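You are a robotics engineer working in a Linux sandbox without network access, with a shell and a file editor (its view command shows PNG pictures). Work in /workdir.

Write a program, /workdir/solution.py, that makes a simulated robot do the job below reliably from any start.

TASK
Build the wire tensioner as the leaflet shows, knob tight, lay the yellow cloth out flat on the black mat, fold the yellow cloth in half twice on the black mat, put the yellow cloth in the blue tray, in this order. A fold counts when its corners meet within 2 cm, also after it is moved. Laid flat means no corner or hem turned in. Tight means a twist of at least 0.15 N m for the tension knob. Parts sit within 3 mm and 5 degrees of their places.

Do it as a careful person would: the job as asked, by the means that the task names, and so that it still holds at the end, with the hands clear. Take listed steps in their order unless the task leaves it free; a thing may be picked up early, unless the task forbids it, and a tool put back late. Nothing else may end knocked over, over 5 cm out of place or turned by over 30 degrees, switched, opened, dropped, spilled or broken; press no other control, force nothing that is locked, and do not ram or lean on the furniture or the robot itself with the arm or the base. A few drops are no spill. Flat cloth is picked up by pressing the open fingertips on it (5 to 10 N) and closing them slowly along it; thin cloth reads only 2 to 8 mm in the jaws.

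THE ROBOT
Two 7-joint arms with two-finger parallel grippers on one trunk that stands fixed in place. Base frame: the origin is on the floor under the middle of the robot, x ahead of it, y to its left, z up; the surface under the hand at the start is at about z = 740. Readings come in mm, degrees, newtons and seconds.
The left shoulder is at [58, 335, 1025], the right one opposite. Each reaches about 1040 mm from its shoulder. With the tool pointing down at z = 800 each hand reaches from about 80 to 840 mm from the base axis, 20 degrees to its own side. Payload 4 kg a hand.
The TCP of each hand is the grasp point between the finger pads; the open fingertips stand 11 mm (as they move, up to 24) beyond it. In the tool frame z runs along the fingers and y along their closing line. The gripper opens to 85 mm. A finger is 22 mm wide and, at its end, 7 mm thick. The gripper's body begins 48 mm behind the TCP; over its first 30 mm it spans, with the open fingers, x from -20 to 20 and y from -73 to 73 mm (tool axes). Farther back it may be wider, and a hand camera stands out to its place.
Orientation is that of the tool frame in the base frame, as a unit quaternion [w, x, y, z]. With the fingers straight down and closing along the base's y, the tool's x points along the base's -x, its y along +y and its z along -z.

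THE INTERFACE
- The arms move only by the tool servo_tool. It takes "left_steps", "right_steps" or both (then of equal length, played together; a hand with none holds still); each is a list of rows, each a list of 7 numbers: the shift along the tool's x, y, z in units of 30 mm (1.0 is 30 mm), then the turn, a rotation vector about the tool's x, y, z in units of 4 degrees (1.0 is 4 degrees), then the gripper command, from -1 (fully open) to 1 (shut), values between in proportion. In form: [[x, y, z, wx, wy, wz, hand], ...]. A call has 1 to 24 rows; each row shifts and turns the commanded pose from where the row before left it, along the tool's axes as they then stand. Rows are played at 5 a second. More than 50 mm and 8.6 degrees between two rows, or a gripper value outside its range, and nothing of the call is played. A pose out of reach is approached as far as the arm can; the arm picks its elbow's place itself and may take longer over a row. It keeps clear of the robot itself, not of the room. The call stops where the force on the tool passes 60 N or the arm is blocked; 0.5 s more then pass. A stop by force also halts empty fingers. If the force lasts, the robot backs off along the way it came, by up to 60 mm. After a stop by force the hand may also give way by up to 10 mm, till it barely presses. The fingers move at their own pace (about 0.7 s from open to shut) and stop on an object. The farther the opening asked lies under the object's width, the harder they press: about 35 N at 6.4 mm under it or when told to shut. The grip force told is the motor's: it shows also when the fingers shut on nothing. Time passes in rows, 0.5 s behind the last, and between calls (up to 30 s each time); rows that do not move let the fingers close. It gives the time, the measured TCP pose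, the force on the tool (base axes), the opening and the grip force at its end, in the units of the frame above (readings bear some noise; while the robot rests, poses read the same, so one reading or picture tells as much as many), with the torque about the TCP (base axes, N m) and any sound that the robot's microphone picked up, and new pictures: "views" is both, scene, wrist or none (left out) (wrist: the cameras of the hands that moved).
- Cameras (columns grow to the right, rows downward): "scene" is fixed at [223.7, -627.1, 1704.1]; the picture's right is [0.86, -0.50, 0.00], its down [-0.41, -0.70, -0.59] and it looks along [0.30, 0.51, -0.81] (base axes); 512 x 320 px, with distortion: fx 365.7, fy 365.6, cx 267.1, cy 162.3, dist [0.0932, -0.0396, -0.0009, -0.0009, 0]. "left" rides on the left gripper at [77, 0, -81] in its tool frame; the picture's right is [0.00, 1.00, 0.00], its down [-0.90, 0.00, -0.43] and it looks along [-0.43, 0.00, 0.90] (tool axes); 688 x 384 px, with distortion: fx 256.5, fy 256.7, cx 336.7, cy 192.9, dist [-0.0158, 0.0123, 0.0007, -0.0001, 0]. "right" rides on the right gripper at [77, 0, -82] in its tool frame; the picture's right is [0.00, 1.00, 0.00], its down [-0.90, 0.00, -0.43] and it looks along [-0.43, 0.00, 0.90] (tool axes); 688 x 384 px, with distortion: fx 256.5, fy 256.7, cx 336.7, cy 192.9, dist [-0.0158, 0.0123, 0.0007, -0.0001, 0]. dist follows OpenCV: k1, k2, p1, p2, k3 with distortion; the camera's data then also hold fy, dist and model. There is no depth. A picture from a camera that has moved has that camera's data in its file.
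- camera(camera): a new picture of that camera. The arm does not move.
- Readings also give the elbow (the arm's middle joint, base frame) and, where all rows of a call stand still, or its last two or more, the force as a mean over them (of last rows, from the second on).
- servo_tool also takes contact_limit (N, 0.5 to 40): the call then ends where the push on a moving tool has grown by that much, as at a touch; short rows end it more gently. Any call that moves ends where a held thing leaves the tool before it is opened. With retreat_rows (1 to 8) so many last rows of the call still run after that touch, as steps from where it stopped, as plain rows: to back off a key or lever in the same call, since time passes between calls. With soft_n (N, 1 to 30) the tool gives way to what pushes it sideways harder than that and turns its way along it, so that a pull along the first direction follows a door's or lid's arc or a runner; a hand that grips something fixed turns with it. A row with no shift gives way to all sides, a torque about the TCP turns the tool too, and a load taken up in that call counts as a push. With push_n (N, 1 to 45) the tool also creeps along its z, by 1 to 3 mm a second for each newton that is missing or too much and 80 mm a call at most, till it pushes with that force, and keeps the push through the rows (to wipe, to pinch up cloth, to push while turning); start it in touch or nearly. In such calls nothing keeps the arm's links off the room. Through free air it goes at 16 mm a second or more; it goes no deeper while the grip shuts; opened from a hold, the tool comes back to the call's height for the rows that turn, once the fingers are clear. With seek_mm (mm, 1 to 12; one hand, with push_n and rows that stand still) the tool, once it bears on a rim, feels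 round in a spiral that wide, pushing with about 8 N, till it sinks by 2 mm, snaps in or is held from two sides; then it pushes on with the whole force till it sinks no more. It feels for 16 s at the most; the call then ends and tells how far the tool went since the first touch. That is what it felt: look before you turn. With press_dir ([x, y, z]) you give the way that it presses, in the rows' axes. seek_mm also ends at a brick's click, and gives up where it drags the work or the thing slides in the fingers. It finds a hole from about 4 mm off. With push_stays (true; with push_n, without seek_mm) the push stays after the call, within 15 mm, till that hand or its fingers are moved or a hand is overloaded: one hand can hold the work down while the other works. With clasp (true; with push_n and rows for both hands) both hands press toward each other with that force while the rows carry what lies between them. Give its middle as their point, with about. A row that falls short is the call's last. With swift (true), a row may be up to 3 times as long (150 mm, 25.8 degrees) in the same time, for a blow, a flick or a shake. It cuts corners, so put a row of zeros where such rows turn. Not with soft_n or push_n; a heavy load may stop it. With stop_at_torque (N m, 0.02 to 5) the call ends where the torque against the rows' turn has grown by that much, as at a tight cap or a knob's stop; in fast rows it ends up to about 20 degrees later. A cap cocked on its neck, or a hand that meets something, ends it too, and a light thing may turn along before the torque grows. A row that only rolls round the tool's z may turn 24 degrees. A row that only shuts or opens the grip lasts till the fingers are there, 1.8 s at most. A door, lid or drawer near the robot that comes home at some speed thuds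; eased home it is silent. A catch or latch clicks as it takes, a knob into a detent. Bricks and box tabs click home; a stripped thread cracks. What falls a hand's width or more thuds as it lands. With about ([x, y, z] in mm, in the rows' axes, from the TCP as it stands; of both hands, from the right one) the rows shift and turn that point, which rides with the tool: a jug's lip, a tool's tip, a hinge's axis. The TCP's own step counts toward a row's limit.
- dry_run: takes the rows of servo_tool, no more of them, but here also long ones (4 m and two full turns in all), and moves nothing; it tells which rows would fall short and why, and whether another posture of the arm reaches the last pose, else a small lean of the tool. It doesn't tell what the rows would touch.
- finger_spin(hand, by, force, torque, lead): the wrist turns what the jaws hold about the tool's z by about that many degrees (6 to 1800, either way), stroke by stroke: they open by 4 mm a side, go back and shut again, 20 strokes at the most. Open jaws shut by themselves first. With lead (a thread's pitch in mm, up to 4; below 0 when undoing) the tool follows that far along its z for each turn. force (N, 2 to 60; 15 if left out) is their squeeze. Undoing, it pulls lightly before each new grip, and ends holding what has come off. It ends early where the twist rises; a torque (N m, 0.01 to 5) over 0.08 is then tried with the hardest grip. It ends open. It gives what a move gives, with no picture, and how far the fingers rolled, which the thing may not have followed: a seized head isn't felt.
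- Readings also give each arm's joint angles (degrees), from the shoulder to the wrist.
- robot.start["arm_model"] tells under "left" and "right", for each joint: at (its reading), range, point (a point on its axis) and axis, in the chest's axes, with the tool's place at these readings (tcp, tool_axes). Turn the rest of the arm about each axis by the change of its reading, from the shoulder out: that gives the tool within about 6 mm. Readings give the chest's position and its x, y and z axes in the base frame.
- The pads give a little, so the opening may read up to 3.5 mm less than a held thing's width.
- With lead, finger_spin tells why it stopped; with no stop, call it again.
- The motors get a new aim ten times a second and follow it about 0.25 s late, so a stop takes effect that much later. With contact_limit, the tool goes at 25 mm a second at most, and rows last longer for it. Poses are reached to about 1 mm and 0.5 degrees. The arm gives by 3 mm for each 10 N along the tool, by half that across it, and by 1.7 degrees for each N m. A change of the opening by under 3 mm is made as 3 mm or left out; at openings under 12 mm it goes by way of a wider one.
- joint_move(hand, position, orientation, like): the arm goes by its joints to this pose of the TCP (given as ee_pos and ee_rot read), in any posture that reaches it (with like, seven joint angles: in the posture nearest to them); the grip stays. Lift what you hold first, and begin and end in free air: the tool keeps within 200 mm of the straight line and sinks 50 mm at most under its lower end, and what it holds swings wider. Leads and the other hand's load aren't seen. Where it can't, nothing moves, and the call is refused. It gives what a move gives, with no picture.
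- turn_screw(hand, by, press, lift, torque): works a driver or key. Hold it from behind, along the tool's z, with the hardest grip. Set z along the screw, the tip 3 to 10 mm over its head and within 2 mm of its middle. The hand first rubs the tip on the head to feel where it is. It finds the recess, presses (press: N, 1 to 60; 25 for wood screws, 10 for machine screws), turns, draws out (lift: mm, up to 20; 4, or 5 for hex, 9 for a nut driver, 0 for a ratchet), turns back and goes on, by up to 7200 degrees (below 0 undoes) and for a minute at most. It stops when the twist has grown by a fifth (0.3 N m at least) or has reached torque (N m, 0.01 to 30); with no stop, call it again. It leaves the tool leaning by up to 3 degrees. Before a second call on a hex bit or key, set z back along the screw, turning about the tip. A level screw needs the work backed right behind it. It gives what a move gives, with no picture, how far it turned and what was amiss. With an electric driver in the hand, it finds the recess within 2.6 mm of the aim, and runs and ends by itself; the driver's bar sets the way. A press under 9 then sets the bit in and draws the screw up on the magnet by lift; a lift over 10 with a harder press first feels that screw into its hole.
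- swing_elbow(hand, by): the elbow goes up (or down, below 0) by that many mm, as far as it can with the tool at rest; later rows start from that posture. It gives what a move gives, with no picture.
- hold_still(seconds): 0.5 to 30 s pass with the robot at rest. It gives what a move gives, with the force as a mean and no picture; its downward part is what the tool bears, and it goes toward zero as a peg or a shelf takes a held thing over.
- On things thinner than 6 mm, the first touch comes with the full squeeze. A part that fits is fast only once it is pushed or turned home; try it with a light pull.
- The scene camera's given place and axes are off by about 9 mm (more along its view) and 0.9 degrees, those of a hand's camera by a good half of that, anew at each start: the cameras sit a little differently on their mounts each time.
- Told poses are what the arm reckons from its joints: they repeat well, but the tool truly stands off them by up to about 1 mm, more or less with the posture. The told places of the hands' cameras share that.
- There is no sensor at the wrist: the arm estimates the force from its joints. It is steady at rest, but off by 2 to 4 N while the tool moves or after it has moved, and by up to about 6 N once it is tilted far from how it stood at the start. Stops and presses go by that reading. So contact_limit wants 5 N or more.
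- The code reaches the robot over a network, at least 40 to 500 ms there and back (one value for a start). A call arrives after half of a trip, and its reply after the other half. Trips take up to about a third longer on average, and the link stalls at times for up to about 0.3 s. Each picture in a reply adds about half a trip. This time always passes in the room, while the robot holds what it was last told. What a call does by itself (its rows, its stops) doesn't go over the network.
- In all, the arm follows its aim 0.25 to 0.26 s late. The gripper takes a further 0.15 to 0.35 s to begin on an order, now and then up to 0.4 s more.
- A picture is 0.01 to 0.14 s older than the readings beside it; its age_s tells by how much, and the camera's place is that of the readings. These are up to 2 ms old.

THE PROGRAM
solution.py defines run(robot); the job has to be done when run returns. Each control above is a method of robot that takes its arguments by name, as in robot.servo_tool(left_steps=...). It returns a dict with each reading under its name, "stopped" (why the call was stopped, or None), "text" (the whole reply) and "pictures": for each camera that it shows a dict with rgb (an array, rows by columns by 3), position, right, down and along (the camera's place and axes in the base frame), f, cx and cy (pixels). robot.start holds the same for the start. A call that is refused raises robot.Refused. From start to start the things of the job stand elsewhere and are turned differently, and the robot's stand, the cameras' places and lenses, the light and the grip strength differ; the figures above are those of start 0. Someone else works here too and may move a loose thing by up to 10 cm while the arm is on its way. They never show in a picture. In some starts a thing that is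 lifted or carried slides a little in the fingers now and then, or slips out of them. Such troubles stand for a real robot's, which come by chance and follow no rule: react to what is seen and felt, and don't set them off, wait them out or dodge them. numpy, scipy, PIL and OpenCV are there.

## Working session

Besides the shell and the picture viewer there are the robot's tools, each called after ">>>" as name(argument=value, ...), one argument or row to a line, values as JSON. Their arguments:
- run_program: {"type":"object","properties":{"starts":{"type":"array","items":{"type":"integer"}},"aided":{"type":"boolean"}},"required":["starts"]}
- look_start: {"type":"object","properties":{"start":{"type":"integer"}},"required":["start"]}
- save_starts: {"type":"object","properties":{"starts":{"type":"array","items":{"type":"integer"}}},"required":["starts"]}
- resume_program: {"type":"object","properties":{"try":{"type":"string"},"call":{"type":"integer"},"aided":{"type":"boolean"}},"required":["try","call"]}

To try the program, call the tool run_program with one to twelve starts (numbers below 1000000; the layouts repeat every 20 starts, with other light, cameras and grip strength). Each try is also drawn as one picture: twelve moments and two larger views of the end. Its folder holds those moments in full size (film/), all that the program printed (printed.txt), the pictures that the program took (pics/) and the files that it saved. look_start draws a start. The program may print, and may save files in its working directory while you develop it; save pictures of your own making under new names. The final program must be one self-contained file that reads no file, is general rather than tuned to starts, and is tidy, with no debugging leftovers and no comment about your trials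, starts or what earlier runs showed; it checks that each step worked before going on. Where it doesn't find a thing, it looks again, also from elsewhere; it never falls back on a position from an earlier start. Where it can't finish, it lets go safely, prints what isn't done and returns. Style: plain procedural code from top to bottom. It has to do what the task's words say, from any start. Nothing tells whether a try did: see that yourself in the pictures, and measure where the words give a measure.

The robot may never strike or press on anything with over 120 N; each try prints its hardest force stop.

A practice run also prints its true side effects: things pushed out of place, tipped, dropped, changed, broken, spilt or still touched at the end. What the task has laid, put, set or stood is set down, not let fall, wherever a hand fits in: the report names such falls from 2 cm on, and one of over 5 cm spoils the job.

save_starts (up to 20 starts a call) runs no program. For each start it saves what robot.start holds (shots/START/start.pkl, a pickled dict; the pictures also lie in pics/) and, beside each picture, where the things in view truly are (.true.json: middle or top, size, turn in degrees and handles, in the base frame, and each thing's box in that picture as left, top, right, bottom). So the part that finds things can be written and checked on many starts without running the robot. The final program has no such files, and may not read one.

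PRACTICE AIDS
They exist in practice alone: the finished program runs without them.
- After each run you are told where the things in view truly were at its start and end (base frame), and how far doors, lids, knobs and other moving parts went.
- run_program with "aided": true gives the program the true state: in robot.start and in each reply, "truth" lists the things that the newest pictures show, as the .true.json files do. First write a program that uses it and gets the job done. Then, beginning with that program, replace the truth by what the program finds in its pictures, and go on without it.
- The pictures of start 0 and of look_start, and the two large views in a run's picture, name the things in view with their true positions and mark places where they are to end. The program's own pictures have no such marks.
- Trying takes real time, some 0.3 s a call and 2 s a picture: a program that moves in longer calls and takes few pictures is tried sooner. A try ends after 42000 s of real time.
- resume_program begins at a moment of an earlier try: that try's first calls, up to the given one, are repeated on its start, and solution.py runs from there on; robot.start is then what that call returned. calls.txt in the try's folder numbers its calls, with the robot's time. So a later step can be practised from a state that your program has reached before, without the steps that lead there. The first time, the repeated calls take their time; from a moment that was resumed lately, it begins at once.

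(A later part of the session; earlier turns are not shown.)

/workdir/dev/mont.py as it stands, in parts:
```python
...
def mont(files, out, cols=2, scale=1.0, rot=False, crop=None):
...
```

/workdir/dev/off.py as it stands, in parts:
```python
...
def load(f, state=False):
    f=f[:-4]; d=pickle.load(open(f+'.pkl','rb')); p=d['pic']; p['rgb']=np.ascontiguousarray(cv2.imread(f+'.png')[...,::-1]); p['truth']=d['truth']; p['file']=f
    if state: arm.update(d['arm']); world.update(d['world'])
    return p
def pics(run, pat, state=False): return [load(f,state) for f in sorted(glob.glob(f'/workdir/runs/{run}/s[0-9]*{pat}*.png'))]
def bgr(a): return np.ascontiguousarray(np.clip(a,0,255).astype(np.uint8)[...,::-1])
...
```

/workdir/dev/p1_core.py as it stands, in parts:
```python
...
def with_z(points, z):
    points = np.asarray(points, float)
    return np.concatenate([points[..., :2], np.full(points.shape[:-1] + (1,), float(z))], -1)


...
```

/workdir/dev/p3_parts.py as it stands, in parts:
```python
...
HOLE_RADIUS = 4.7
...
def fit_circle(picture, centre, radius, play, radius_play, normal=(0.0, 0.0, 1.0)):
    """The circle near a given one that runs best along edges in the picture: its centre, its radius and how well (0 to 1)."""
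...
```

```bash
cd /workdir/dev; cat p4_tensioner.py dbg.py e6.py off.py mk.sh lg.sh mont.py; ls /workdir /workdir/runs
```

```text
# ---------------------------------------------------------------- building the tensioner

def over_stud():
    """The TCP height at which a held part clears the stud."""
    return world["table"] + STUD_HEIGHT + 42


def remember(picture, centre, half):
    """Update the lists of loose parts and the foot's place from a picture."""
    seen = parts_in(picture, centre, half)
    world["foot"] = foot_in(picture, centre, half) or world["foot"]
    if world["foot"]:
        seen = [part for part in seen if distance(part["top"], world["foot"]["middle"]) > 30]
    world["parts"] = distinct(seen + world["parts"])
    return seen


def search_table(wide):
    """Look over the table beside the mat for the foot and the loose parts; if wide, over the mat and farther out too."""
    spots = [(-90, -250), (90, -250), (90, -430), (-90, -430)]
    if wide:
        spots = [(0, 100), (0, -80)] + spots[:3] + [(60, -580), (-120, -580)] + spots[3:]
    world["parts"], tall = [], []
    arm["right"]["grip"] = -1.0
    for spot in spots:
        xy = world["mat"]["middle"] + spot
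        travel("right", viewing_pose(xy, world["table"] + 330, -90, 15), over_stud() + 60, step=48, within=15)
        picture = shoot("right")
        remember(picture, xy + (0, -60), 300)
        rgb, valid, origin = top_view(picture, xy + (200, 0), 240, world["table"], 4.0)
        pale = valid & (rgb[..., 2] > 1.9 * world["wood"][2]) & (rgb[..., 0] > rgb[..., 2])
        tall.append(origin + 4.0 * np.argwhere(opened(closed(pale, 3), 9))[::5])
    tall = np.vstack(tall)
    world["leaflet"] = tall[tall[:, 0] > world["mat"]["middle"][0] + 100]
    log("search", [(p["kind"], p["top"][:2].round().tolist(), round(p["score"], 2)) for p in world["parts"]], world["foot"], len(world["leaflet"]))


def room_for_hand(xy, yaw, gap, low_things, tall_things):
    """The least distance from the fingers to low things, and from the hand's body and camera to tall ones."""
    room = 40.0
    shapes = [(low_things, (0, 0), (11, gap / 2 + 9)), (tall_things, (0, 0), (22, gap / 2 + 38)),
              (tall_things, (0, 0), (42, 42)), (tall_things, (-65, 0), (35, 25))]
    for things, middle, half_sides in shapes:
        for points, radius in things:
            if len(points):
                offsets = np.atleast_2d(points)[:, :2] - xy[:2]
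                local = np.column_stack([offsets @ heading(yaw), offsets @ heading(yaw + 90)]) - middle
                beyond = np.abs(local) - half_sides
                outside = np.linalg.norm(np.maximum(beyond, 0), axis=1) + np.minimum(beyond.max(1), 0)
                room = min(room, outside.min() - radius)
    return room


def foot_obstacles():
    """The foot's plate, and its stud and the two places where its eyelet may stand."""
    foot = world["foot"]
    along, across = heading(foot["yaw"]), heading(foot["yaw"] + 90)
    plate = [foot["middle"] + a * along + b * across for a in np.linspace(-50, 50, 7) for b in np.linspace(-40, 40, 6)]
    return [(plate, 2)], [([foot["middle"]], 8), ([foot["middle"] + 42 * along, foot["middle"] - 42 * along], 0)]


def picking_yaw(part, gap):
    """The yaw that leaves the most room round the hand at this part; of equally good ones, one that needs little turning."""
    low, tall = foot_obstacles()
    low += [([other["top"]], other["radius"]) for other in world["parts"] if distance(other["top"], part["top"]) > 15]
    tall.append((world["leaflet"], -25))
    target = stacking_yaw()
    return max(wrist_yaws("right", part["top"], 0.0, 10.0),
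               key=lambda yaw: min(room_for_hand(part["top"], yaw, gap, low, tall), 18) - 0.02 * abs(yaw - target))


def stacking_yaw():
    """A yaw that keeps the fingers off the foot's eyelet and the camera off the leaflet."""
    foot = world["foot"]
    options = [(yaw, off) for off in (-25, 0, 25) for yaw in wrist_yaws("right", foot["middle"], foot["yaw"] + off)]
    return max(options, key=lambda o: min(room_for_hand(foot["middle"], o[0], 55, [], [(world["leaflet"], -25)]), 25)
               - 0.05 * abs(o[0] + 80) - 0.15 * abs(o[1]))[0]


def inspect_part(part, gap):
    """Look at a part from straight above. Returns it as now seen, with the yaw to take it at, or None if it is gone."""
    for _ in range(3):
        yaw = picking_yaw(part, gap)
        travel("right", viewing_pose(part["top"][:2] - 10 * heading(yaw), over_stud() + 81, yaw), over_stud())
        world["parts"] = [other for other in world["parts"] if distance(other["top"], part["top"]) > 25]
        seen = [other for other in remember(shoot("right"), part["top"], 150) if other["kind"] == part["kind"]]
        if not seen:
            return None
        before, part = part, min(seen, key=lambda other: distance(other["top"], part["top"]))
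        if distance(part["top"], before["top"]) < 15:
            return dict(part, yaw=yaw)
    return None


def holding(kind):
    """Whether the right hand presses on something as wide as this part."""
    return -7 < arm["right"]["gap"] - 2 * PARTS[kind]["radius"] < 2.5 and arm["right"]["squeeze"] > 3


def take_part(part, gap):
    """Grip a part low down by its rim and lift it. Returns where its top's middle lies in the tool frame, or None."""
    shape = PARTS[part["kind"]]
    floor = part["top"][2] - shape["height"]
    grasp = pose_at(part["top"], floor + 1.5 + tip_reach(2 * shape["radius"] - 2), part["yaw"])
    hover = pose_at(grasp, grasp[2] + shape["height"] + 6, grasp[3])
    travel("right", hover, over_stud(), within=1.5)
    again, _, quality = fit_circle(shoot("right"), part["top"], shape["radius"], 4.0, 0.0)
    log("hover", part["kind"], part["top"], part["radius"], again - part["top"], quality, arm["right"]["pose"] - hover)
    held = None
    if quality > 0.45 and distance(again, part["top"]) < 3:
        follow({"right": [grasp]}, 5, contact_limit=9)
        if arm["right"]["pose"][2] < grasp[2] + 2.5:
            set_jaws({"right": 2 * shape["radius"] - shape["squeeze"]})
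            pose = arm["right"]["pose"]
            log("gripped", arm["right"]["gap"], arm["right"]["squeeze"], pose - grasp, arm["right"]["force"])
            if holding(part["kind"]):
                held = axes_of(pose).T @ (part["top"] - pose[:3]) * [1, 0, 1]
            else:
                set_jaws({"right": gap})
    go("right", at_height("right", over_stud()))
    return held


def fetch(kind):
    """Find a part of this kind and pick it up. Returns where its top's middle lies in the tool frame."""
    gap = 2 * PARTS[kind]["radius"] + 16
    searches = 0
    for _ in range(10):
        known = [part for part in world["parts"] if part["kind"] == kind]
        if not known:
            if searches == 2:
                break
            search_table(wide=searches > 0)
            searches += 1
            continue
        arm["right"]["grip"] = grip_for(gap)
        part = inspect_part(known[0], gap)
        held = take_part(part, gap) if part else None
        if held is not None:
            world["parts"] = [other for other in world["parts"] if distance(other["top"], part["top"]) > 15]
            return held
    raise Trouble("the %s could not be found and picked up" % kind)


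def locate_stud(yaw):
    """Look at the stud from straight above, and keep its top and its direction. Returns the picture."""
    for _ in range(5):
        aim = world["foot"]["middle"]
        travel("right", viewing_pose(aim - 9 * heading(yaw), over_stud() + 81, yaw), over_stud())
        picture = shoot("right")
        foot = foot_in(picture, aim, 190)
        if foot is None:
            go("right", viewing_pose(aim - 40 * heading(yaw), world["table"] + 340, yaw, 10), within=15)
            world["foot"] = foot_in(shoot("right"), aim, 260) or world["foot"]
            continue
        world["foot"] = foot
        if distance(foot["middle"], aim) > 6:
            continue
        under = [surface_under(foot["middle"] + 38 * heading(angle)) for angle in range(0, 360, 20)]
        level = np.ptp(under) == 0
        floor = np.mean([np.mean(under), np.max(under)])
        height, radius = world["stack_top"]
        base, _, sure = fit_circle(picture, with_z(foot["middle"], floor + height), radius, 4.0, 0.0)
        top, _, quality = fit_circle(picture, with_z(base, floor + STUD_HEIGHT), STUD_RADIUS, 1.5 if level else 4.0, 0.5)
        log("stud", foot["middle"], base, sure, top, quality, level)
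        if sure > 0.5:
            world["stud"] = top if quality > 0.5 else with_z(base, top[2])
            world["axis"] = np.array([0.0, 0.0, 1.0]) if level else unit(world["stud"] - base) if height < 45 else world["axis"]
            return picture
    raise Trouble("the tensioner's foot was not found")


def held_as_seen(picture, kind, held):
    """Where the held part's top lies in the tool frame by this picture, or None if its hole is not seen."""
    axes, tcp = axes_of(picture["pose"]), picture["pose"][:3]
    top, _, sure = fit_circle(picture, tcp + axes @ held, PARTS[kind]["radius"], 5.0, 0.0, -axes[:, 2])
    hole, radius, quality = fit_circle(picture, top, HOLE_RADIUS, 1.5, 1.0, -axes[:, 2])
    log("in hand", held, axes.T @ (top - tcp), sure, axes.T @ (hole - tcp), radius, quality, arm["right"]["gap"])
    return axes.T @ (hole - tcp) if quality > 0.4 else None


def pose_on_stud(point, depth, yaw):
    """The pose, with the tool along the stud, that puts a point of the tool frame this far down the stud's axis."""
    axis = world["axis"]
    pose = pose_at((0, 0), 0, yaw, lean_toward(-axis, np.degrees(np.arccos(min(axis[2], 1.0)))))
    pose[:3] = world["stud"] - depth * axis - axes_of(pose) @ point
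    return pose


def depth_on_stud(point):
    pose = arm["right"]["pose"]
    return float((world["stud"] - pose[:3] - axes_of(pose) @ point) @ world["axis"])


def stack_part(kind, seat):
    """Thread a part of this kind on the stud and set it down on the stack, whose top is seat below the stud's."""
    shape = PARTS[kind]
    held = fetch(kind)
    yaw = stacking_yaw()
    seen = held_as_seen(locate_stud(yaw), kind, held)
    under = held + [0, 0, shape["height"]]
    go("right", pose_on_stud(under, -12, yaw), pose_on_stud(under, -4, yaw), within=0.7)
    log("above", arm["right"]["pose"] - pose_on_stud(under, -4, yaw), arm["right"]["force"])
    shoot("right")
    stopped = follow({"right": [pose_on_stud(under, 8, yaw)]}, 2, contact_limit=6)
    log("enter", stopped, depth_on_stud(under), arm["right"]["force"])
    if kind == "tension knob":
        return under
    if stopped and depth_on_stud(under) < 4:
        reply = hold("right", 5, push_n=10, seek_mm=4)
        log("seek", reply["text"][:400], depth_on_stud(under))
    goal = min(seat + 2.5, 46 + under[2])
    stopped = follow({"right": [pose_on_stud(under, goal, yaw)]}, 5, contact_limit=8)
    log("down", stopped, depth_on_stud(under), seat, arm["right"]["force"])
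    shoot("right")
    set_jaws({"right": 2 * shape["radius"] + 14})
    go("right", at_height("right", over_stud()))
    picture = shoot("right")
    top = world["stud"] - (seat - shape["height"]) * world["axis"]
    found, _, quality = fit_circle(picture, top, shape["radius"], 4.0, 0.0)
    log("placed", kind, (found - top)[:2] @ np.array([heading(yaw), heading(yaw + 90)]).T, quality)
    world["stack_top"] = (STUD_HEIGHT - seat + shape["height"], shape["radius"])


# ---------------------------------------------------------------- dev only
import pickle, time
np.set_printoptions(precision=1, suppress=True, linewidth=200)
DBG = {"n": 0, "truth": {}, "t0": time.time(), "time": 0}
_note = note
def note(reply):
    DBG["time"] = reply.get("time_s", DBG["time"]); DBG["reply"] = reply
    return _note(reply)
def truth_of(reply):
    t = reply.get("truth") or []
    if isinstance(t, dict): t = t["things"]
    T = {}
    for x in t: T.setdefault(x["name"], []).append(x)
    DBG["truth"].update(T)
    return T
def shoot(hand, tag=""):
    reply = bot.camera(camera=hand)
    picture = dict(reply["pictures"][hand])
    if hand != "scene":
        picture.update(hand=hand, pose=arm[hand]["pose"].copy(), gap=arm[hand]["gap"])
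    import inspect
    DBG["n"] += 1
    name = "s%03d_%s_%s" % (DBG["n"], hand[0], tag or inspect.stack()[1].function)
    T = truth_of(reply)
    meta = {k: v for k, v in picture.items() if k != "rgb"}
    pickle.dump({"pic": meta, "truth": T, "arm": arm, "world": world, "time": DBG["time"]}, open(name + ".pkl", "wb"))
    cv2.imwrite(name + ".png", picture["rgb"][..., ::-1])
    return picture
def log(*a):
    with open("log.txt", "a") as f: print("[%.0f|%.0f|s%d]" % (DBG["time"], time.time() - DBG["t0"], DBG["n"]), *a, file=f)
def tcloth():
    c = DBG["truth"].get("yellow cloth", [None])[0]
    return c and (np.array(c["own_corners"]), c["lies_open"], c["top_z"])
def run(robot):
    global bot
    bot=robot; note(robot.start)
    survey()
    search_table(False)
    world['stack_top']=(HUB_HEIGHT,HUB_RADIUS); world['axis']=np.array([0,0,1.])
    seat=STUD_HEIGHT-HUB_HEIGHT
    for kind in LEAFLET_ORDER:
        under=stack_part(kind,seat); seat-=PARTS[kind]['height']
    reply = hold("right", 5, push_n=8, seek_mm=3)
    log("seek", reply["text"][:600], depth_on_stud(under)); shoot('right')
    pickle.dump((arm,world),open('state.pkl','wb'))
    for k in range(4):
        r=note(bot.finger_spin(hand='right',by=1200,lead=1.25,torque=0.2))
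        log({k:v for k,v in r.items() if 'left' not in k and 'chest' not in k and k!='text'},depth_on_stud(under)); shoot('right')
        log(DBG['truth'].get('tension knob'),DBG['truth'].get('tensioner foot'))
    go("right", at_height("right", over_stud()))
# offline helpers: exec(open('/workdir/dev/off.py').read())
import glob, pickle, os, sys, time
sys.path.insert(0,'/workdir/dev')
for _f in sorted(glob.glob('/workdir/dev/p[0-9]*.py')): exec(compile(open(_f).read(),_f,'exec'))
from mont import mont
np.set_printoptions(precision=2, suppress=True, linewidth=200)
def log(*a): print(*a)
def load(f, state=False):
    f=f[:-4]; d=pickle.load(open(f+'.pkl','rb')); p=d['pic']; p['rgb']=np.ascontiguousarray(cv2.imread(f+'.png')[...,::-1]); p['truth']=d['truth']; p['file']=f
    if state: arm.update(d['arm']); world.update(d['world'])
    return p
def pics(run, pat, state=False): return [load(f,state) for f in sorted(glob.glob(f'/workdir/runs/{run}/s[0-9]*{pat}*.png'))]
def bgr(a): return np.ascontiguousarray(np.clip(a,0,255).astype(np.uint8)[...,::-1])
import json
def start_pic(i,h='right'):
    s=pickle.load(open(f'/workdir/shots/{i}/start.pkl','rb')); p=dict(s['pictures'][h]); p.update(hand=h,gap=85.,file=f'shots/{i}')
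    T={}
    for x in json.load(open(f'/workdir/shots/{i}/pics/000_{h}.true.json'))['things']: T.setdefault(x['name'],[]).append(x)
    p['truth']=T; return p
def calib(r):
    for h in HANDS: arm[h]['mount']=np.zeros(6)
    world['mat']=find_mat(pics(r,'wide'))
    for h in HANDS: arm[h]['mount']=fit_mount(pics(r,h[0]+'_cal')+pics(r,h[0]+'_wide'))[0]
#!/bin/bash
cd /workdir/dev; cat p[0-9]*.py dbg.py "$@" > ../solution.py; python3 -m py_compile ../solution.py; date
#!/bin/bash
sed 's/np.float64//g; s/np.True_/T/g; s/array//g; s/\(\.[0-9][0-9]\)[0-9]*/\1/g; s/the force on the tool changed.*got/TOUCH/; s/  */ /g' /workdir/runs/$1/log.txt | cut -c1-${2:-400}
import sys, cv2, numpy as np
def mont(files, out, cols=2, scale=1.0, rot=False, crop=None):
    ims=[]
    for f in files:
        im=cv2.imread(f) if isinstance(f,str) else f
        if crop: im=im[crop[1]:crop[3],crop[0]:crop[2]]
        if rot: im=im[::-1,::-1]
        im=cv2.resize(im,None,fx=scale,fy=scale,interpolation=cv2.INTER_CUBIC if scale>1 else cv2.INTER_AREA)
        if isinstance(f,str): cv2.putText(im,f.split('/')[-1][:-4],(3,14),0,0.5,(0,255,255),1)
        ims.append(im)
    H=max(i.shape[0] for i in ims); W=max(i.shape[1] for i in ims)
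    ims=[cv2.copyMakeBorder(i,0,H-i.shape[0],0,W-i.shape[1],cv2.BORDER_CONSTANT) for i in ims]
    while len(ims)%cols: ims.append(np.zeros_like(ims[0]))
    cv2.imwrite(out,np.vstack([np.hstack(ims[r:r+cols]) for r in range(0,len(ims),cols)]))
if __name__=='__main__':
    import argparse
    a=argparse.ArgumentParser(); a.add_argument('files',nargs='+'); a.add_argument('-o',default='/workdir/tmp/m.png'); a.add_argument('-c',type=int,default=2); a.add_argument('-s',type=float,default=1); a.add_argument('-r',action='store_true'); a.add_argument('--crop',type=int,nargs=4)
    a=a.parse_args(); mont(a.files,a.o,a.c,a.s,a.r,a.crop)
/workdir:
__pycache__
dev
pics
runs
shots
solution.py
start0
tmp

/workdir/runs:
002_start1
003_start1
004_start1
005_start1
006_start11
006_start14
006_start2
006_start9
007_start11
007_start2
008_start11
008_start2
```

```bash
cd /workdir/dev; ./lg.sh 008_start2 260; echo; ./lg.sh 008_start11 260; ls ../runs/008_start2 | head -80 | tr '\n' ' '; cat ../shots/2/pics/000_right.true.json | head -c 3000
```

```text
[35|24|s8] mount left [2.41, -4.08, -1.99, -0.31, 0.07, -0.01] 0.21
[59|41|s14] mount right [-4.01, -3.87, -2.52, -0.2, 0.39, 0.03] 0.19
[59|41|s14] mat {'middle': ([545., 49.]), 'sides': ([420., 440.]), 'yaw': 0.0} 742.1
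[74|53|s18] search [('pressure disc', [446.0, -293.0], (0.95)), ('pressure disc', [565.0, -306.0], (0.94)), ('felt pad', [548.0, -449.0], (0.94)), ('felt pad', [720.0, -217.0], (0.92)), ('thrust collar', [632.0, -201.0], (0.91)), ('buffer sleeve', [614.0, -361
[83|58|s20] hover pressure disc [ 447. -293.6 748.1] 18.8 [ 0.3 -0.1 0. ] 0.94 [-0.1 0. -0.4 -0.3 -0. -0.4]
[87|61|s20] gripped 37.5 22.5 [ 0.5 -0.5 -0.4 0.3 -0. 0.2] [ 1.1 -0.3 -0.3]
[92|67|s22] stud [ 729.6 -352.1] [ 729.9 -352.2 760.1] 0.80 [ 729.8 -352.5 843.1] 0.93 True
[92|67|s22] in hand [ 0.6 -0. 16.2] [-2.1 0.1 16.2] 0.71 [-1.4 0.1 16.2] 4.6 0.72 37.5
[97|71|s22] above [ 0.1 -0.1 -0.2 0.2 -0.4 -0.1] [ 1.1 -0.4 -0.2]
[100|74|s23] enter None 7.89 [1.1 2.1 1. ]
[103|78|s23] down None 70.39 83.0 [ 2. 2.8 -0.4]
[106|82|s25] placed pressure disc [1.1 0.3] 0.66
[112|86|s27] hover felt pad [ 548.3 -449.7 750.1] 17.0 [ 0.4 -0.7 0. ] 0.84 [ 0.1 0.6 -0.8 -0.2 -0.2 0.1]
[115|88|s27] gripped 29.9 4.1 [ 0.4 -1. 0.1 -0.2 -0.3 -0. ] [ 1.8 -0.9 0.1]
[120|94|s28] stud [ 730.1 -352. ] [ 730.4 -353.3 768.1] 0.52 [ 730.3 -352.4 843.1] 0.92 True
[120|94|s28] in hand [ 1.1 -0. 15.1] [-0.6 -1. 15.1] 0.45 [ 0.5 0.5 15.1] 4.1 0.89 29.9
[126|99|s28] above [-0. 0.5 -0.1 0.1 0.5 0. ] [ 1.5 -1. -0.2]
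[128|103|s29] enter None 7.89 [ 1.7 -1.5 -0.8]
[131|107|s29] down stopped in row 9 (right hand): TOUCH 42.79 75.0 [ 0.2 0.7 -1.5]
[134|111|s31] placed felt pad [ 1.5 -0.5] 0.80
[139|115|s33] hover felt pad [ 719.6 -216.2 750.1] 17.0 [ 0.3 -0.4 0. ] 0.90 [-0.7 0. -0.5 0.1 -0.1 -0.2]
[143|117|s33] gripped 30.4 4.5 [ 0.2 0.8 0.2 -0.3 -0.1 -0.1] [-0.3 -0.7 -0.2]
[147|122|s34] stud [ 729.8 -352.1] [ 729.9 -352.9 778.1] 0.58 [ 730. -352.5 843.1] 0.82 True
[147|122|s34] in hand [-0.7 -0. 15.2] [-1.5 -1.9 15.2] 0.41 [-0.8 0.2 15.2] 4.1 0.88 29.7
[152|126|s34] above [ 0.2 0.4 -0.2 0.3 -0.3 -0. ] [ 0.8 -0.4 -0.3]
[154|130|s35] enter None 8.19 [ 1.4 -1.2 -0.9]
[157|136|s35] down None 63.60 65.0 [-0.3 -1.1 3.9]
[161|142|s37] placed felt pad [0.7 0.1] 0.73
[167|146|s39] hover pressure disc [ 565.4 -306.4 748.1] 18.8 [ 0.1 -0.3 0. ] 0.91 [-0.7 -0.7 0.9 0.1 -0.1 0.2]
[171|148|s39] gripped 38.0 22.9 [ 0.1 0. -0.4 -0. 0.3 0. ] [-0.1 -0.6 -0.6]
[176|153|s40] stud [ 729.8 -352.2] [ 730.3 -352.7 788.1] 0.58 [ 730. -352.7 843.1] 0.81 True
[176|153|s40] in hand [-0.1 -0. 16.2] [-0.3 -0.1 16.2] 0.71 [ 0.3 -0.2 16.2] 4.6 0.74 38.0
[180|157|s40] above [-0.1 -0.3 0.5 0. 0. -0.2] [ 1.2 -0.3 -0.1]
[183|159|s41] enter None 8.59 [ 1.4 -0.4 -0.5]
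[186|165|s41] down None 53.29 55.0 [-1.4 0. 4.5]
[190|174|s43] placed pressure disc [0.8 0. ] 0.84
[196|179|s45] hover buffer sleeve [ 614.7 -361.5 762.1] 10.8 [-0.2 -0.1 0. ] 0.42 [-0.3 0. 1.4 0.1 0.1 0.2]
[203|184|s47] hover buffer sleeve [ 614.9 -361.2 762.1] 10.7 [-0.3 -0.5 0. ] 0.43 [-0.3 -0.4 1.1 0.1 -0.1 -0.2]
[211|189|s49] hover buffer sleeve [ 614.8 -361.3 762.1] 10.7 [ 0. -0.2 0. ] 0.35 [ 0. -1.1 -0.5 0.1 -0.2 -0. ]
[218|194|s51] hover buffer sleeve [ 614.7 -361.4 762.1] 10.8 [ 0. -0.1 0. ] 0.34 [ 0.2 0.8 0.5 -0.1 -0.1 0.1]
[224|199|s53] hover buffer sleeve [ 614.8 -361.2 762.1] 10.7 [-0.2 -0.4 0. ] 0.36 [ 0.1 -0.7 -0.1 -0.2 -0. 0.2]
[232|205|s55] hover buffer sleeve [ 614.7 -361.4 762.1] 10.8 [-0.1 -0.2 0. ] 0.31 [-0.1 0.5 -0.4 -0. -0.2 0.1]
[239|210|s57] hover buffer sleeve [ 614.7 -361.6 762.1] 10.8 [-0.3 0.1 0. ] 0.43 [ 0.1 0. 1. -0. 0.3 0. ]
[245|214|s59] hover buffer sleeve [ 614.6 -361.3 762.1] 10.9 [ 0.4 -0.7 0. ] 0.40 [ 0.4 -0.2 -0.6 0.3 -0.5 -0. ]
[253|219|s61] hover buffer sleeve [ 614.7 -361.2 762.1] 10.8 [ 0.1 -0.5 0. ] 0.33 [-0.1 -0.4 -0.9 -0.2 -0.2 -0. ]
[260|224|s63] hover buffer sleeve [ 614.8 -361.1 762.1] 10.7 [-0.1 -0.6 0. ] 0.31 [-0.4 0.9 0.7 0.1 0. -0. ]

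[36|25|s8] mount left [2.16, 3.91, -5.84, -0.58, -0.14, 0.51] 0.26
[60|42|s14] mount right [0.97, -0.18, 0.41, 0.02, 0.72, -0.09] 0.21
[60|42|s14] mat {'middle': ([446., 43.]), 'sides': ([418., 452.]), 'yaw': 0.0} 741.7
[76|54|s18] search [('pressure disc', [469.0, -114.0], (0.97)), ('felt pad', [308.0, -296.0], (0.94)), ('felt pad', [463.0, -330.0], (0.93)), ('pressure disc', [499.0, -486.0], (0.9)), ('buffer sleeve', [506.0, -191.0], (0.88)), ('thrust collar', [347.0, -446.
[84|59|s20] hover pressure disc [ 470.1 -114.5 749.7] 18.8 [-0.6 0.2 0. ] 0.94 [-0.9 0.7 -0.3 0.3 0. -0.2]
[88|62|s20] gripped 38.1 39.5 [ 1. 0.3 0.2 -0.2 0.1 0.2] [-0.1 -0.2 0. ]
[91|65|s21] stud [ 377.6 -182.3] [ 378.1 -183.2 761.3] 0.59 [ 377.4 -186.5 844.3] 0.66 False
[91|65|s21] in hand [ 0.9 -0. 16.8] [ 0.9 0.8 16.8] 0.69 [ 1.6 0.8 16.8] 4.5 0.85 38.1
[94|68|s21] above [-0.3 0.4 0.3 -0.2 0. 0.3] [ 0.8 0. -1.2]
[97|70|s22] enter None 7.62 [ 0.4 -0.3 -1. ]
[100|74|s22] down None 71.58 83.0 [ 1.3 -2.7 0. ]
[103|77|s24] placed pressure disc [-0. -0.6] 0.64
[108|80|s26] hover felt pad [ 307.5 -296.4 749.7] 17.0 [0.3 0.1 0. ] 0.86 [-0.7 0. -0.7 0.4 0.2 -0. ]
[111|82|s26] gripped 30.1 6.3 [ 0.2 -0.3 0.8 -0.2 -0.4 -0.1] [ 0.4 -0.8 0.9]
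[114|87|s27] stud [ 377.4 -182.2] [ 378.2 -183.4 769.3] 0.43 [ 377.3 -186.1 844.3] 0.62 False
[116|89|s28] stud [ 377.6 -182.3] [ 376.7 -185.1 769.3] 0.46 [ 377.5 -186.7 844.3] 0.85 False
[117|90|s29] stud [ 377.6 -182.2] [ 376.7 -185. 769.3] 0.46 [ 377.5 -186.6 844.3] 0.83 False
[118|92|s30] stud [ 377.5 -182.3] [ 376.8 -185. 769.3] 0.47 [ 377.3 -186.6 844.3] 0.84 False
[120|94|s31] stud [ 377.7 -182.2] [ 378.5 -183. 769.3] 0.42 [ 382.6 -182.5 844.3] 0.42 False
calls.txt film film.png log.txt pics printed.txt s001_l_look_for_mat.pkl s001_l_look_for_mat.png s002_l_look_for_mat.pkl s002_l_look_for_mat.png s003_l_calibrate.pkl s003_l_calibrate.png s004_l_calibrate.pkl s004_l_calibrate.png s005_l_calibrate.pkl s005_l_calibrate.png s006_l_calibrate.pkl s006_l_calibrate.png s007_l_calibrate.pkl s007_l_calibrate.png s008_l_calibrate.pkl s008_l_calibrate.png s009_r_calibrate.pkl s009_r_calibrate.png s010_r_calibrate.pkl s010_r_calibrate.png s011_r_calibrate.pkl s011_r_calibrate.png s012_r_calibrate.pkl s012_r_calibrate.png s013_r_calibrate.pkl s013_r_calibrate.png s014_r_calibrate.pkl s014_r_calibrate.png s015_r_search_table.pkl s015_r_search_table.png s016_r_search_table.pkl s016_r_search_table.png s017_r_search_table.pkl s017_r_search_table.png s018_r_search_table.pkl s018_r_search_table.png s019_r_inspect_part.pkl s019_r_inspect_part.png s020_r_take_part.pkl s020_r_take_part.png s021_r_locate_stud.pkl s021_r_locate_stud.png s022_r_locate_stud.pkl s022_r_locate_stud.png s023_r_stack_part.pkl s023_r_stack_part.png s024_r_stack_part.pkl s024_r_stack_part.png s025_r_stack_part.pkl s025_r_stack_part.png s026_r_inspect_part.pkl s026_r_inspect_part.png s027_r_take_part.pkl s027_r_take_part.png s028_r_locate_stud.pkl s028_r_locate_stud.png s029_r_stack_part.pkl s029_r_stack_part.png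 s030_r_stack_part.pkl s030_r_stack_part.png s031_r_stack_part.pkl s031_r_stack_part.png s032_r_inspect_part.pkl s032_r_inspect_part.png s033_r_take_part.pkl s033_r_take_part.png s034_r_locate_stud.pkl s034_r_locate_stud.png s035_r_stack_part.pkl s035_r_stack_part.png s036_r_stack_part.pkl s036_r_stack_part.png s037_r_stack_part.pkl s037_r_stack_part.png {"time_s": 0.0, "things": [{"name": "tensioner foot", "centre": [730.0, -352.0, 791.0], "size": [100.0, 80.0, 103.0], "yaw": -84.0, "tilt": 0, "foot_top_z": [740.0, 843.0], "box": [225, 233, 288, 273]}, {"name": "pressure disc", "centre": [565.0, -306.0, 744.0], "size": [38.0, 38.0, 8.0], "yaw": -170.0, "tilt": 0, "foot_top_z": [740.0, 748.0], "box": [260, 159, 285, 182]}, {"name": "felt pad", "centre": [549.0, -450.0, 745.0], "size": [34.0, 34.0, 10.0], "yaw": -151.0, "tilt": 0, "foot_top_z": [740.0, 750.0], "box": [166, 149, 192, 172]}, {"name": "felt pad", "centre": [720.0, -216.0, 745.0], "size": [34.0, 34.0, 10.0], "yaw": -149.0, "tilt": 0, "foot_top_z": [740.0, 750.0], "box": [321, 241, 340, 259]}, {"name": "pressure disc", "centre": [447.0, -293.0, 744.0], "size": [38.0, 38.0, 8.0], "yaw": -89.0, "tilt": 0, "foot_top_z": [740.0, 748.0], "box": [259, 75, 288, 105]}, {"name": "buffer sleeve", "centre": [615.0, -361.0, 751.0], "size": [22.0, 21.0, 22.0], "yaw": -172.0, "tilt": 0, "foot_top_z": [740.0, 762.0], "box": [233, 191, 251, 209]}, {"name": "thrust collar", "centre": [632.0, -200.0, 744.0], "size": [26.0, 26.0, 9.0], "yaw": -26.0, "tilt": 0, "foot_top_z": [740.0, 749.0], "box": [332, 200, 347, 216]}, {"name": "tension knob", "centre": [371.0, -294.0, 748.0], "size": [34.0, 32.0, 16.0], "yaw": -21.0, "tilt": 0, "foot_top_z": [740.0, 756.0], "box": [251, 8, 281, 42]}, {"name": "yellow cloth", "centre": [722.0, 377.0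, 760.0], "corners": [[799.0, 317.0, 746.0], [761.0, 468.0, 759.0], [636.0, 443.0, 745.0], [665.0, 290.0, 758.0]], "top_z": 798.0, "own_corners": [[750.0, 453.0, 781.0], [636.0, 443.0, 745.0], [669.0, 293.0, 776.0], [785.0, 308.0, 745.0]], "lies_open": 0.25, "box": [614, 228, 695, 295]}, {"name": "black mat", "top": [545.0, 50.0, 742.0], "size": [440.0, 420.0], "yaw": -90.0}, {"name": "tray", "top": [473.0, 447.0, 744.0], "size": [214.0, 234.0], "yaw": -84.0}, {"name": "blue tray", "centre": [473.0, 447.0, 752.0], "size": [220.0, 240.0, 25.0], "yaw": -84.0, "tilt": 0, "foot_top_z": [740.0, 765.0], "box": [677, 157, 693, 197]}, {"name": "white tub", "centre": [720.0, 377.0, 760.0], "size": [170.0, 150.0, 40.0], "yaw": -79.0, "tilt": 0, "foot_top_z": [740.0, 780.0], "box": [593, 212, 695, 301]}]}
```

View /workdir/start0/pics/000_scene.png

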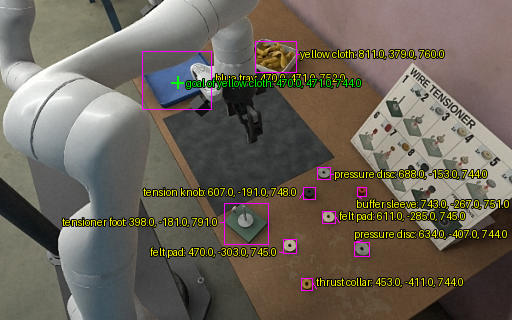

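```bash
cd /workdir/dev; cat > /tmp/t1.py <<'E'
exec(open('/workdir/dev/off.py').read())
ims=[]
for p in pics('008_start2','take_part',True)[3:8]:
    load(p['file']+'.png',True)
    for kind in ('buffer sleeve',):
        t=p['truth'][kind][0]; top=with_z(np.array([614.7,-361.4]),762.1)
        for play in (4,2,1.5):
            print(kind,play,[ (np.round(c-top,1).tolist(),round(r,1),round(q,2)) for c,r,q in (fit_circle(p,top,11,play,0),fit_circle(p,top,HOLE_RADIUS,play,0.5),fit_circle(p,top+(6,0,0),11,play,0),fit_circle(p,top+(6,0,0),HOLE_RADIUS,play,0.5))])
    ims.append(bgr(p['rgb']))
ims+= [bgr(p['rgb']) for p in pics('008_start2','stack_part')[-3:]]
mont(ims[2:],'/workdir/tmp/m.png',3,1.5,crop=(190,80,490,330))
E
python3 /tmp/t1.py
```

```text
buffer sleeve 4 [([0.2, -0.6, 0.0], np.float64(11.0), 0.25), ([0.0, -0.1, 0.0], np.float64(4.2), 0.83), ([6.7, -3.7, 0.0], np.float64(11.0), 0.32), ([4.2, 2.8, 0.0], np.float64(3.9), 0.5)]
buffer sleeve 2 [([0.2, -0.7, 0.0], np.float64(11.0), 0.66), ([-0.1, -0.1, 0.0], np.float64(4.1), 0.84), ([6.9, -0.6, 0.0], np.float64(11.0), 0.34), ([7.3, -2.5, 0.0], np.float64(3.7), 0.47)]
buffer sleeve 1.5 [([0.3, -0.6, 0.0], np.float64(11.0), 0.67), ([-0.1, -0.1, 0.0], np.float64(4.1), 0.84), ([7.0, -0.6, 0.0], np.float64(11.0), 0.35), ([4.8, -1.1, 0.0], np.float64(5.4), 0.44)]
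buffer sleeve 4 [([-0.2, -0.2, 0.0], np.float64(11.0), 0.41), ([-0.2, 0.2, 0.0], np.float64(4.3), 0.97), ([5.9, 3.1, 0.0], np.float64(11.0), 0.25), ([7.5, 0.4, 0.0], np.float64(3.7), 0.42)]
buffer sleeve 2 [([-0.2, -0.2, 0.0], np.float64(11.0), 0.91), ([-0.2, 0.2, 0.0], np.float64(4.3), 0.97), ([6.3, 2.5, 0.0], np.float64(11.0), 0.36), ([7.5, 0.4, 0.0], np.float64(3.7), 0.46)]
buffer sleeve 1.5 [([-0.3, -0.2, 0.0], np.float64(11.0), 0.91), ([-0.2, 0.2, 0.0], np.float64(4.3), 0.97), ([6.5, 1.8, 0.0], np.float64(11.0), 0.4), ([5.6, -0.8, 0.0], np.float64(5.3), 0.4)]
buffer sleeve 4 [([-0.1, -0.3, 0.0], np.float64(11.0), 0.36), ([-0.1, 0.0, 0.0], np.float64(4.3), 0.97), ([1.5, -0.7, 0.0], np.float64(11.0), 0.32), ([7.5, -0.2, 0.0], np.float64(3.7), 0.44)]
buffer sleeve 2 [([-0.1, -0.3, 0.0], np.float64(11.0), 0.92), ([-0.1, 0.0, 0.0], np.float64(4.3), 0.97), ([6.3, 2.4, 0.0], np.float64(11.0), 0.36), ([7.5, 0.0, 0.0], np.float64(3.7), 0.51)]
buffer sleeve 1.5 [([-0.1, -0.3, 0.0], np.float64(11.0), 0.92), ([-0.1, 0.0, 0.0], np.float64(4.3), 0.96), ([6.5, 2.0, 0.0], np.float64(11.0), 0.39), ([7.5, 0.0, 0.0], np.float64(3.7), 0.53)]
buffer sleeve 4 [([0.1, -0.1, 0.0], np.float64(11.0), 0.36), ([0.1, 0.2, 0.0], np.float64(4.3), 0.97), ([1.5, -0.4, 0.0], np.float64(11.0), 0.34), ([7.8, -1.5, 0.0], np.float64(3.7), 0.42)]
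buffer sleeve 2 [([0.1, -0.2, 0.0], np.float64(11.0), 0.93), ([0.1, 0.2, 0.0], np.float64(4.3), 0.97), ([6.4, 2.5, 0.0], np.float64(11.0), 0.33), ([7.7, -1.6, 0.0], np.float64(3.7), 0.49)]
buffer sleeve 1.5 [([0.1, -0.1, 0.0], np.float64(11.0), 0.93), ([0.1, 0.2, 0.0], np.float64(4.3), 0.97), ([7.0, 0.8, 0.0], np.float64(11.0), 0.34), ([5.7, -0.1, 0.0], np.float64(5.7), 0.45)]
buffer sleeve 4 [([0.0, -0.1, 0.0], np.float64(11.0), 0.34), ([0.0, 0.2, 0.0], np.float64(4.3), 0.96), ([1.5, -0.3, 0.0], np.float64(11.0), 0.34), ([8.0, -0.9, 0.0], np.float64(3.9), 0.47)]
buffer sleeve 2 [([0.0, -0.1, 0.0], np.float64(11.0), 0.92), ([0.0, 0.2, 0.0], np.float64(4.3), 0.96), ([6.4, 2.5, 0.0], np.float64(11.0), 0.35), ([7.8, -0.7, 0.0], np.float64(3.7), 0.52)]
buffer sleeve 1.5 [([0.0, -0.2, 0.0], np.float64(11.0), 0.92), ([0.0, 0.2, 0.0], np.float64(4.3), 0.97), ([6.6, 2.0, 0.0], np.float64(11.0), 0.38), ([7.5, -0.5, 0.0], np.float64(3.7), 0.48)]
```

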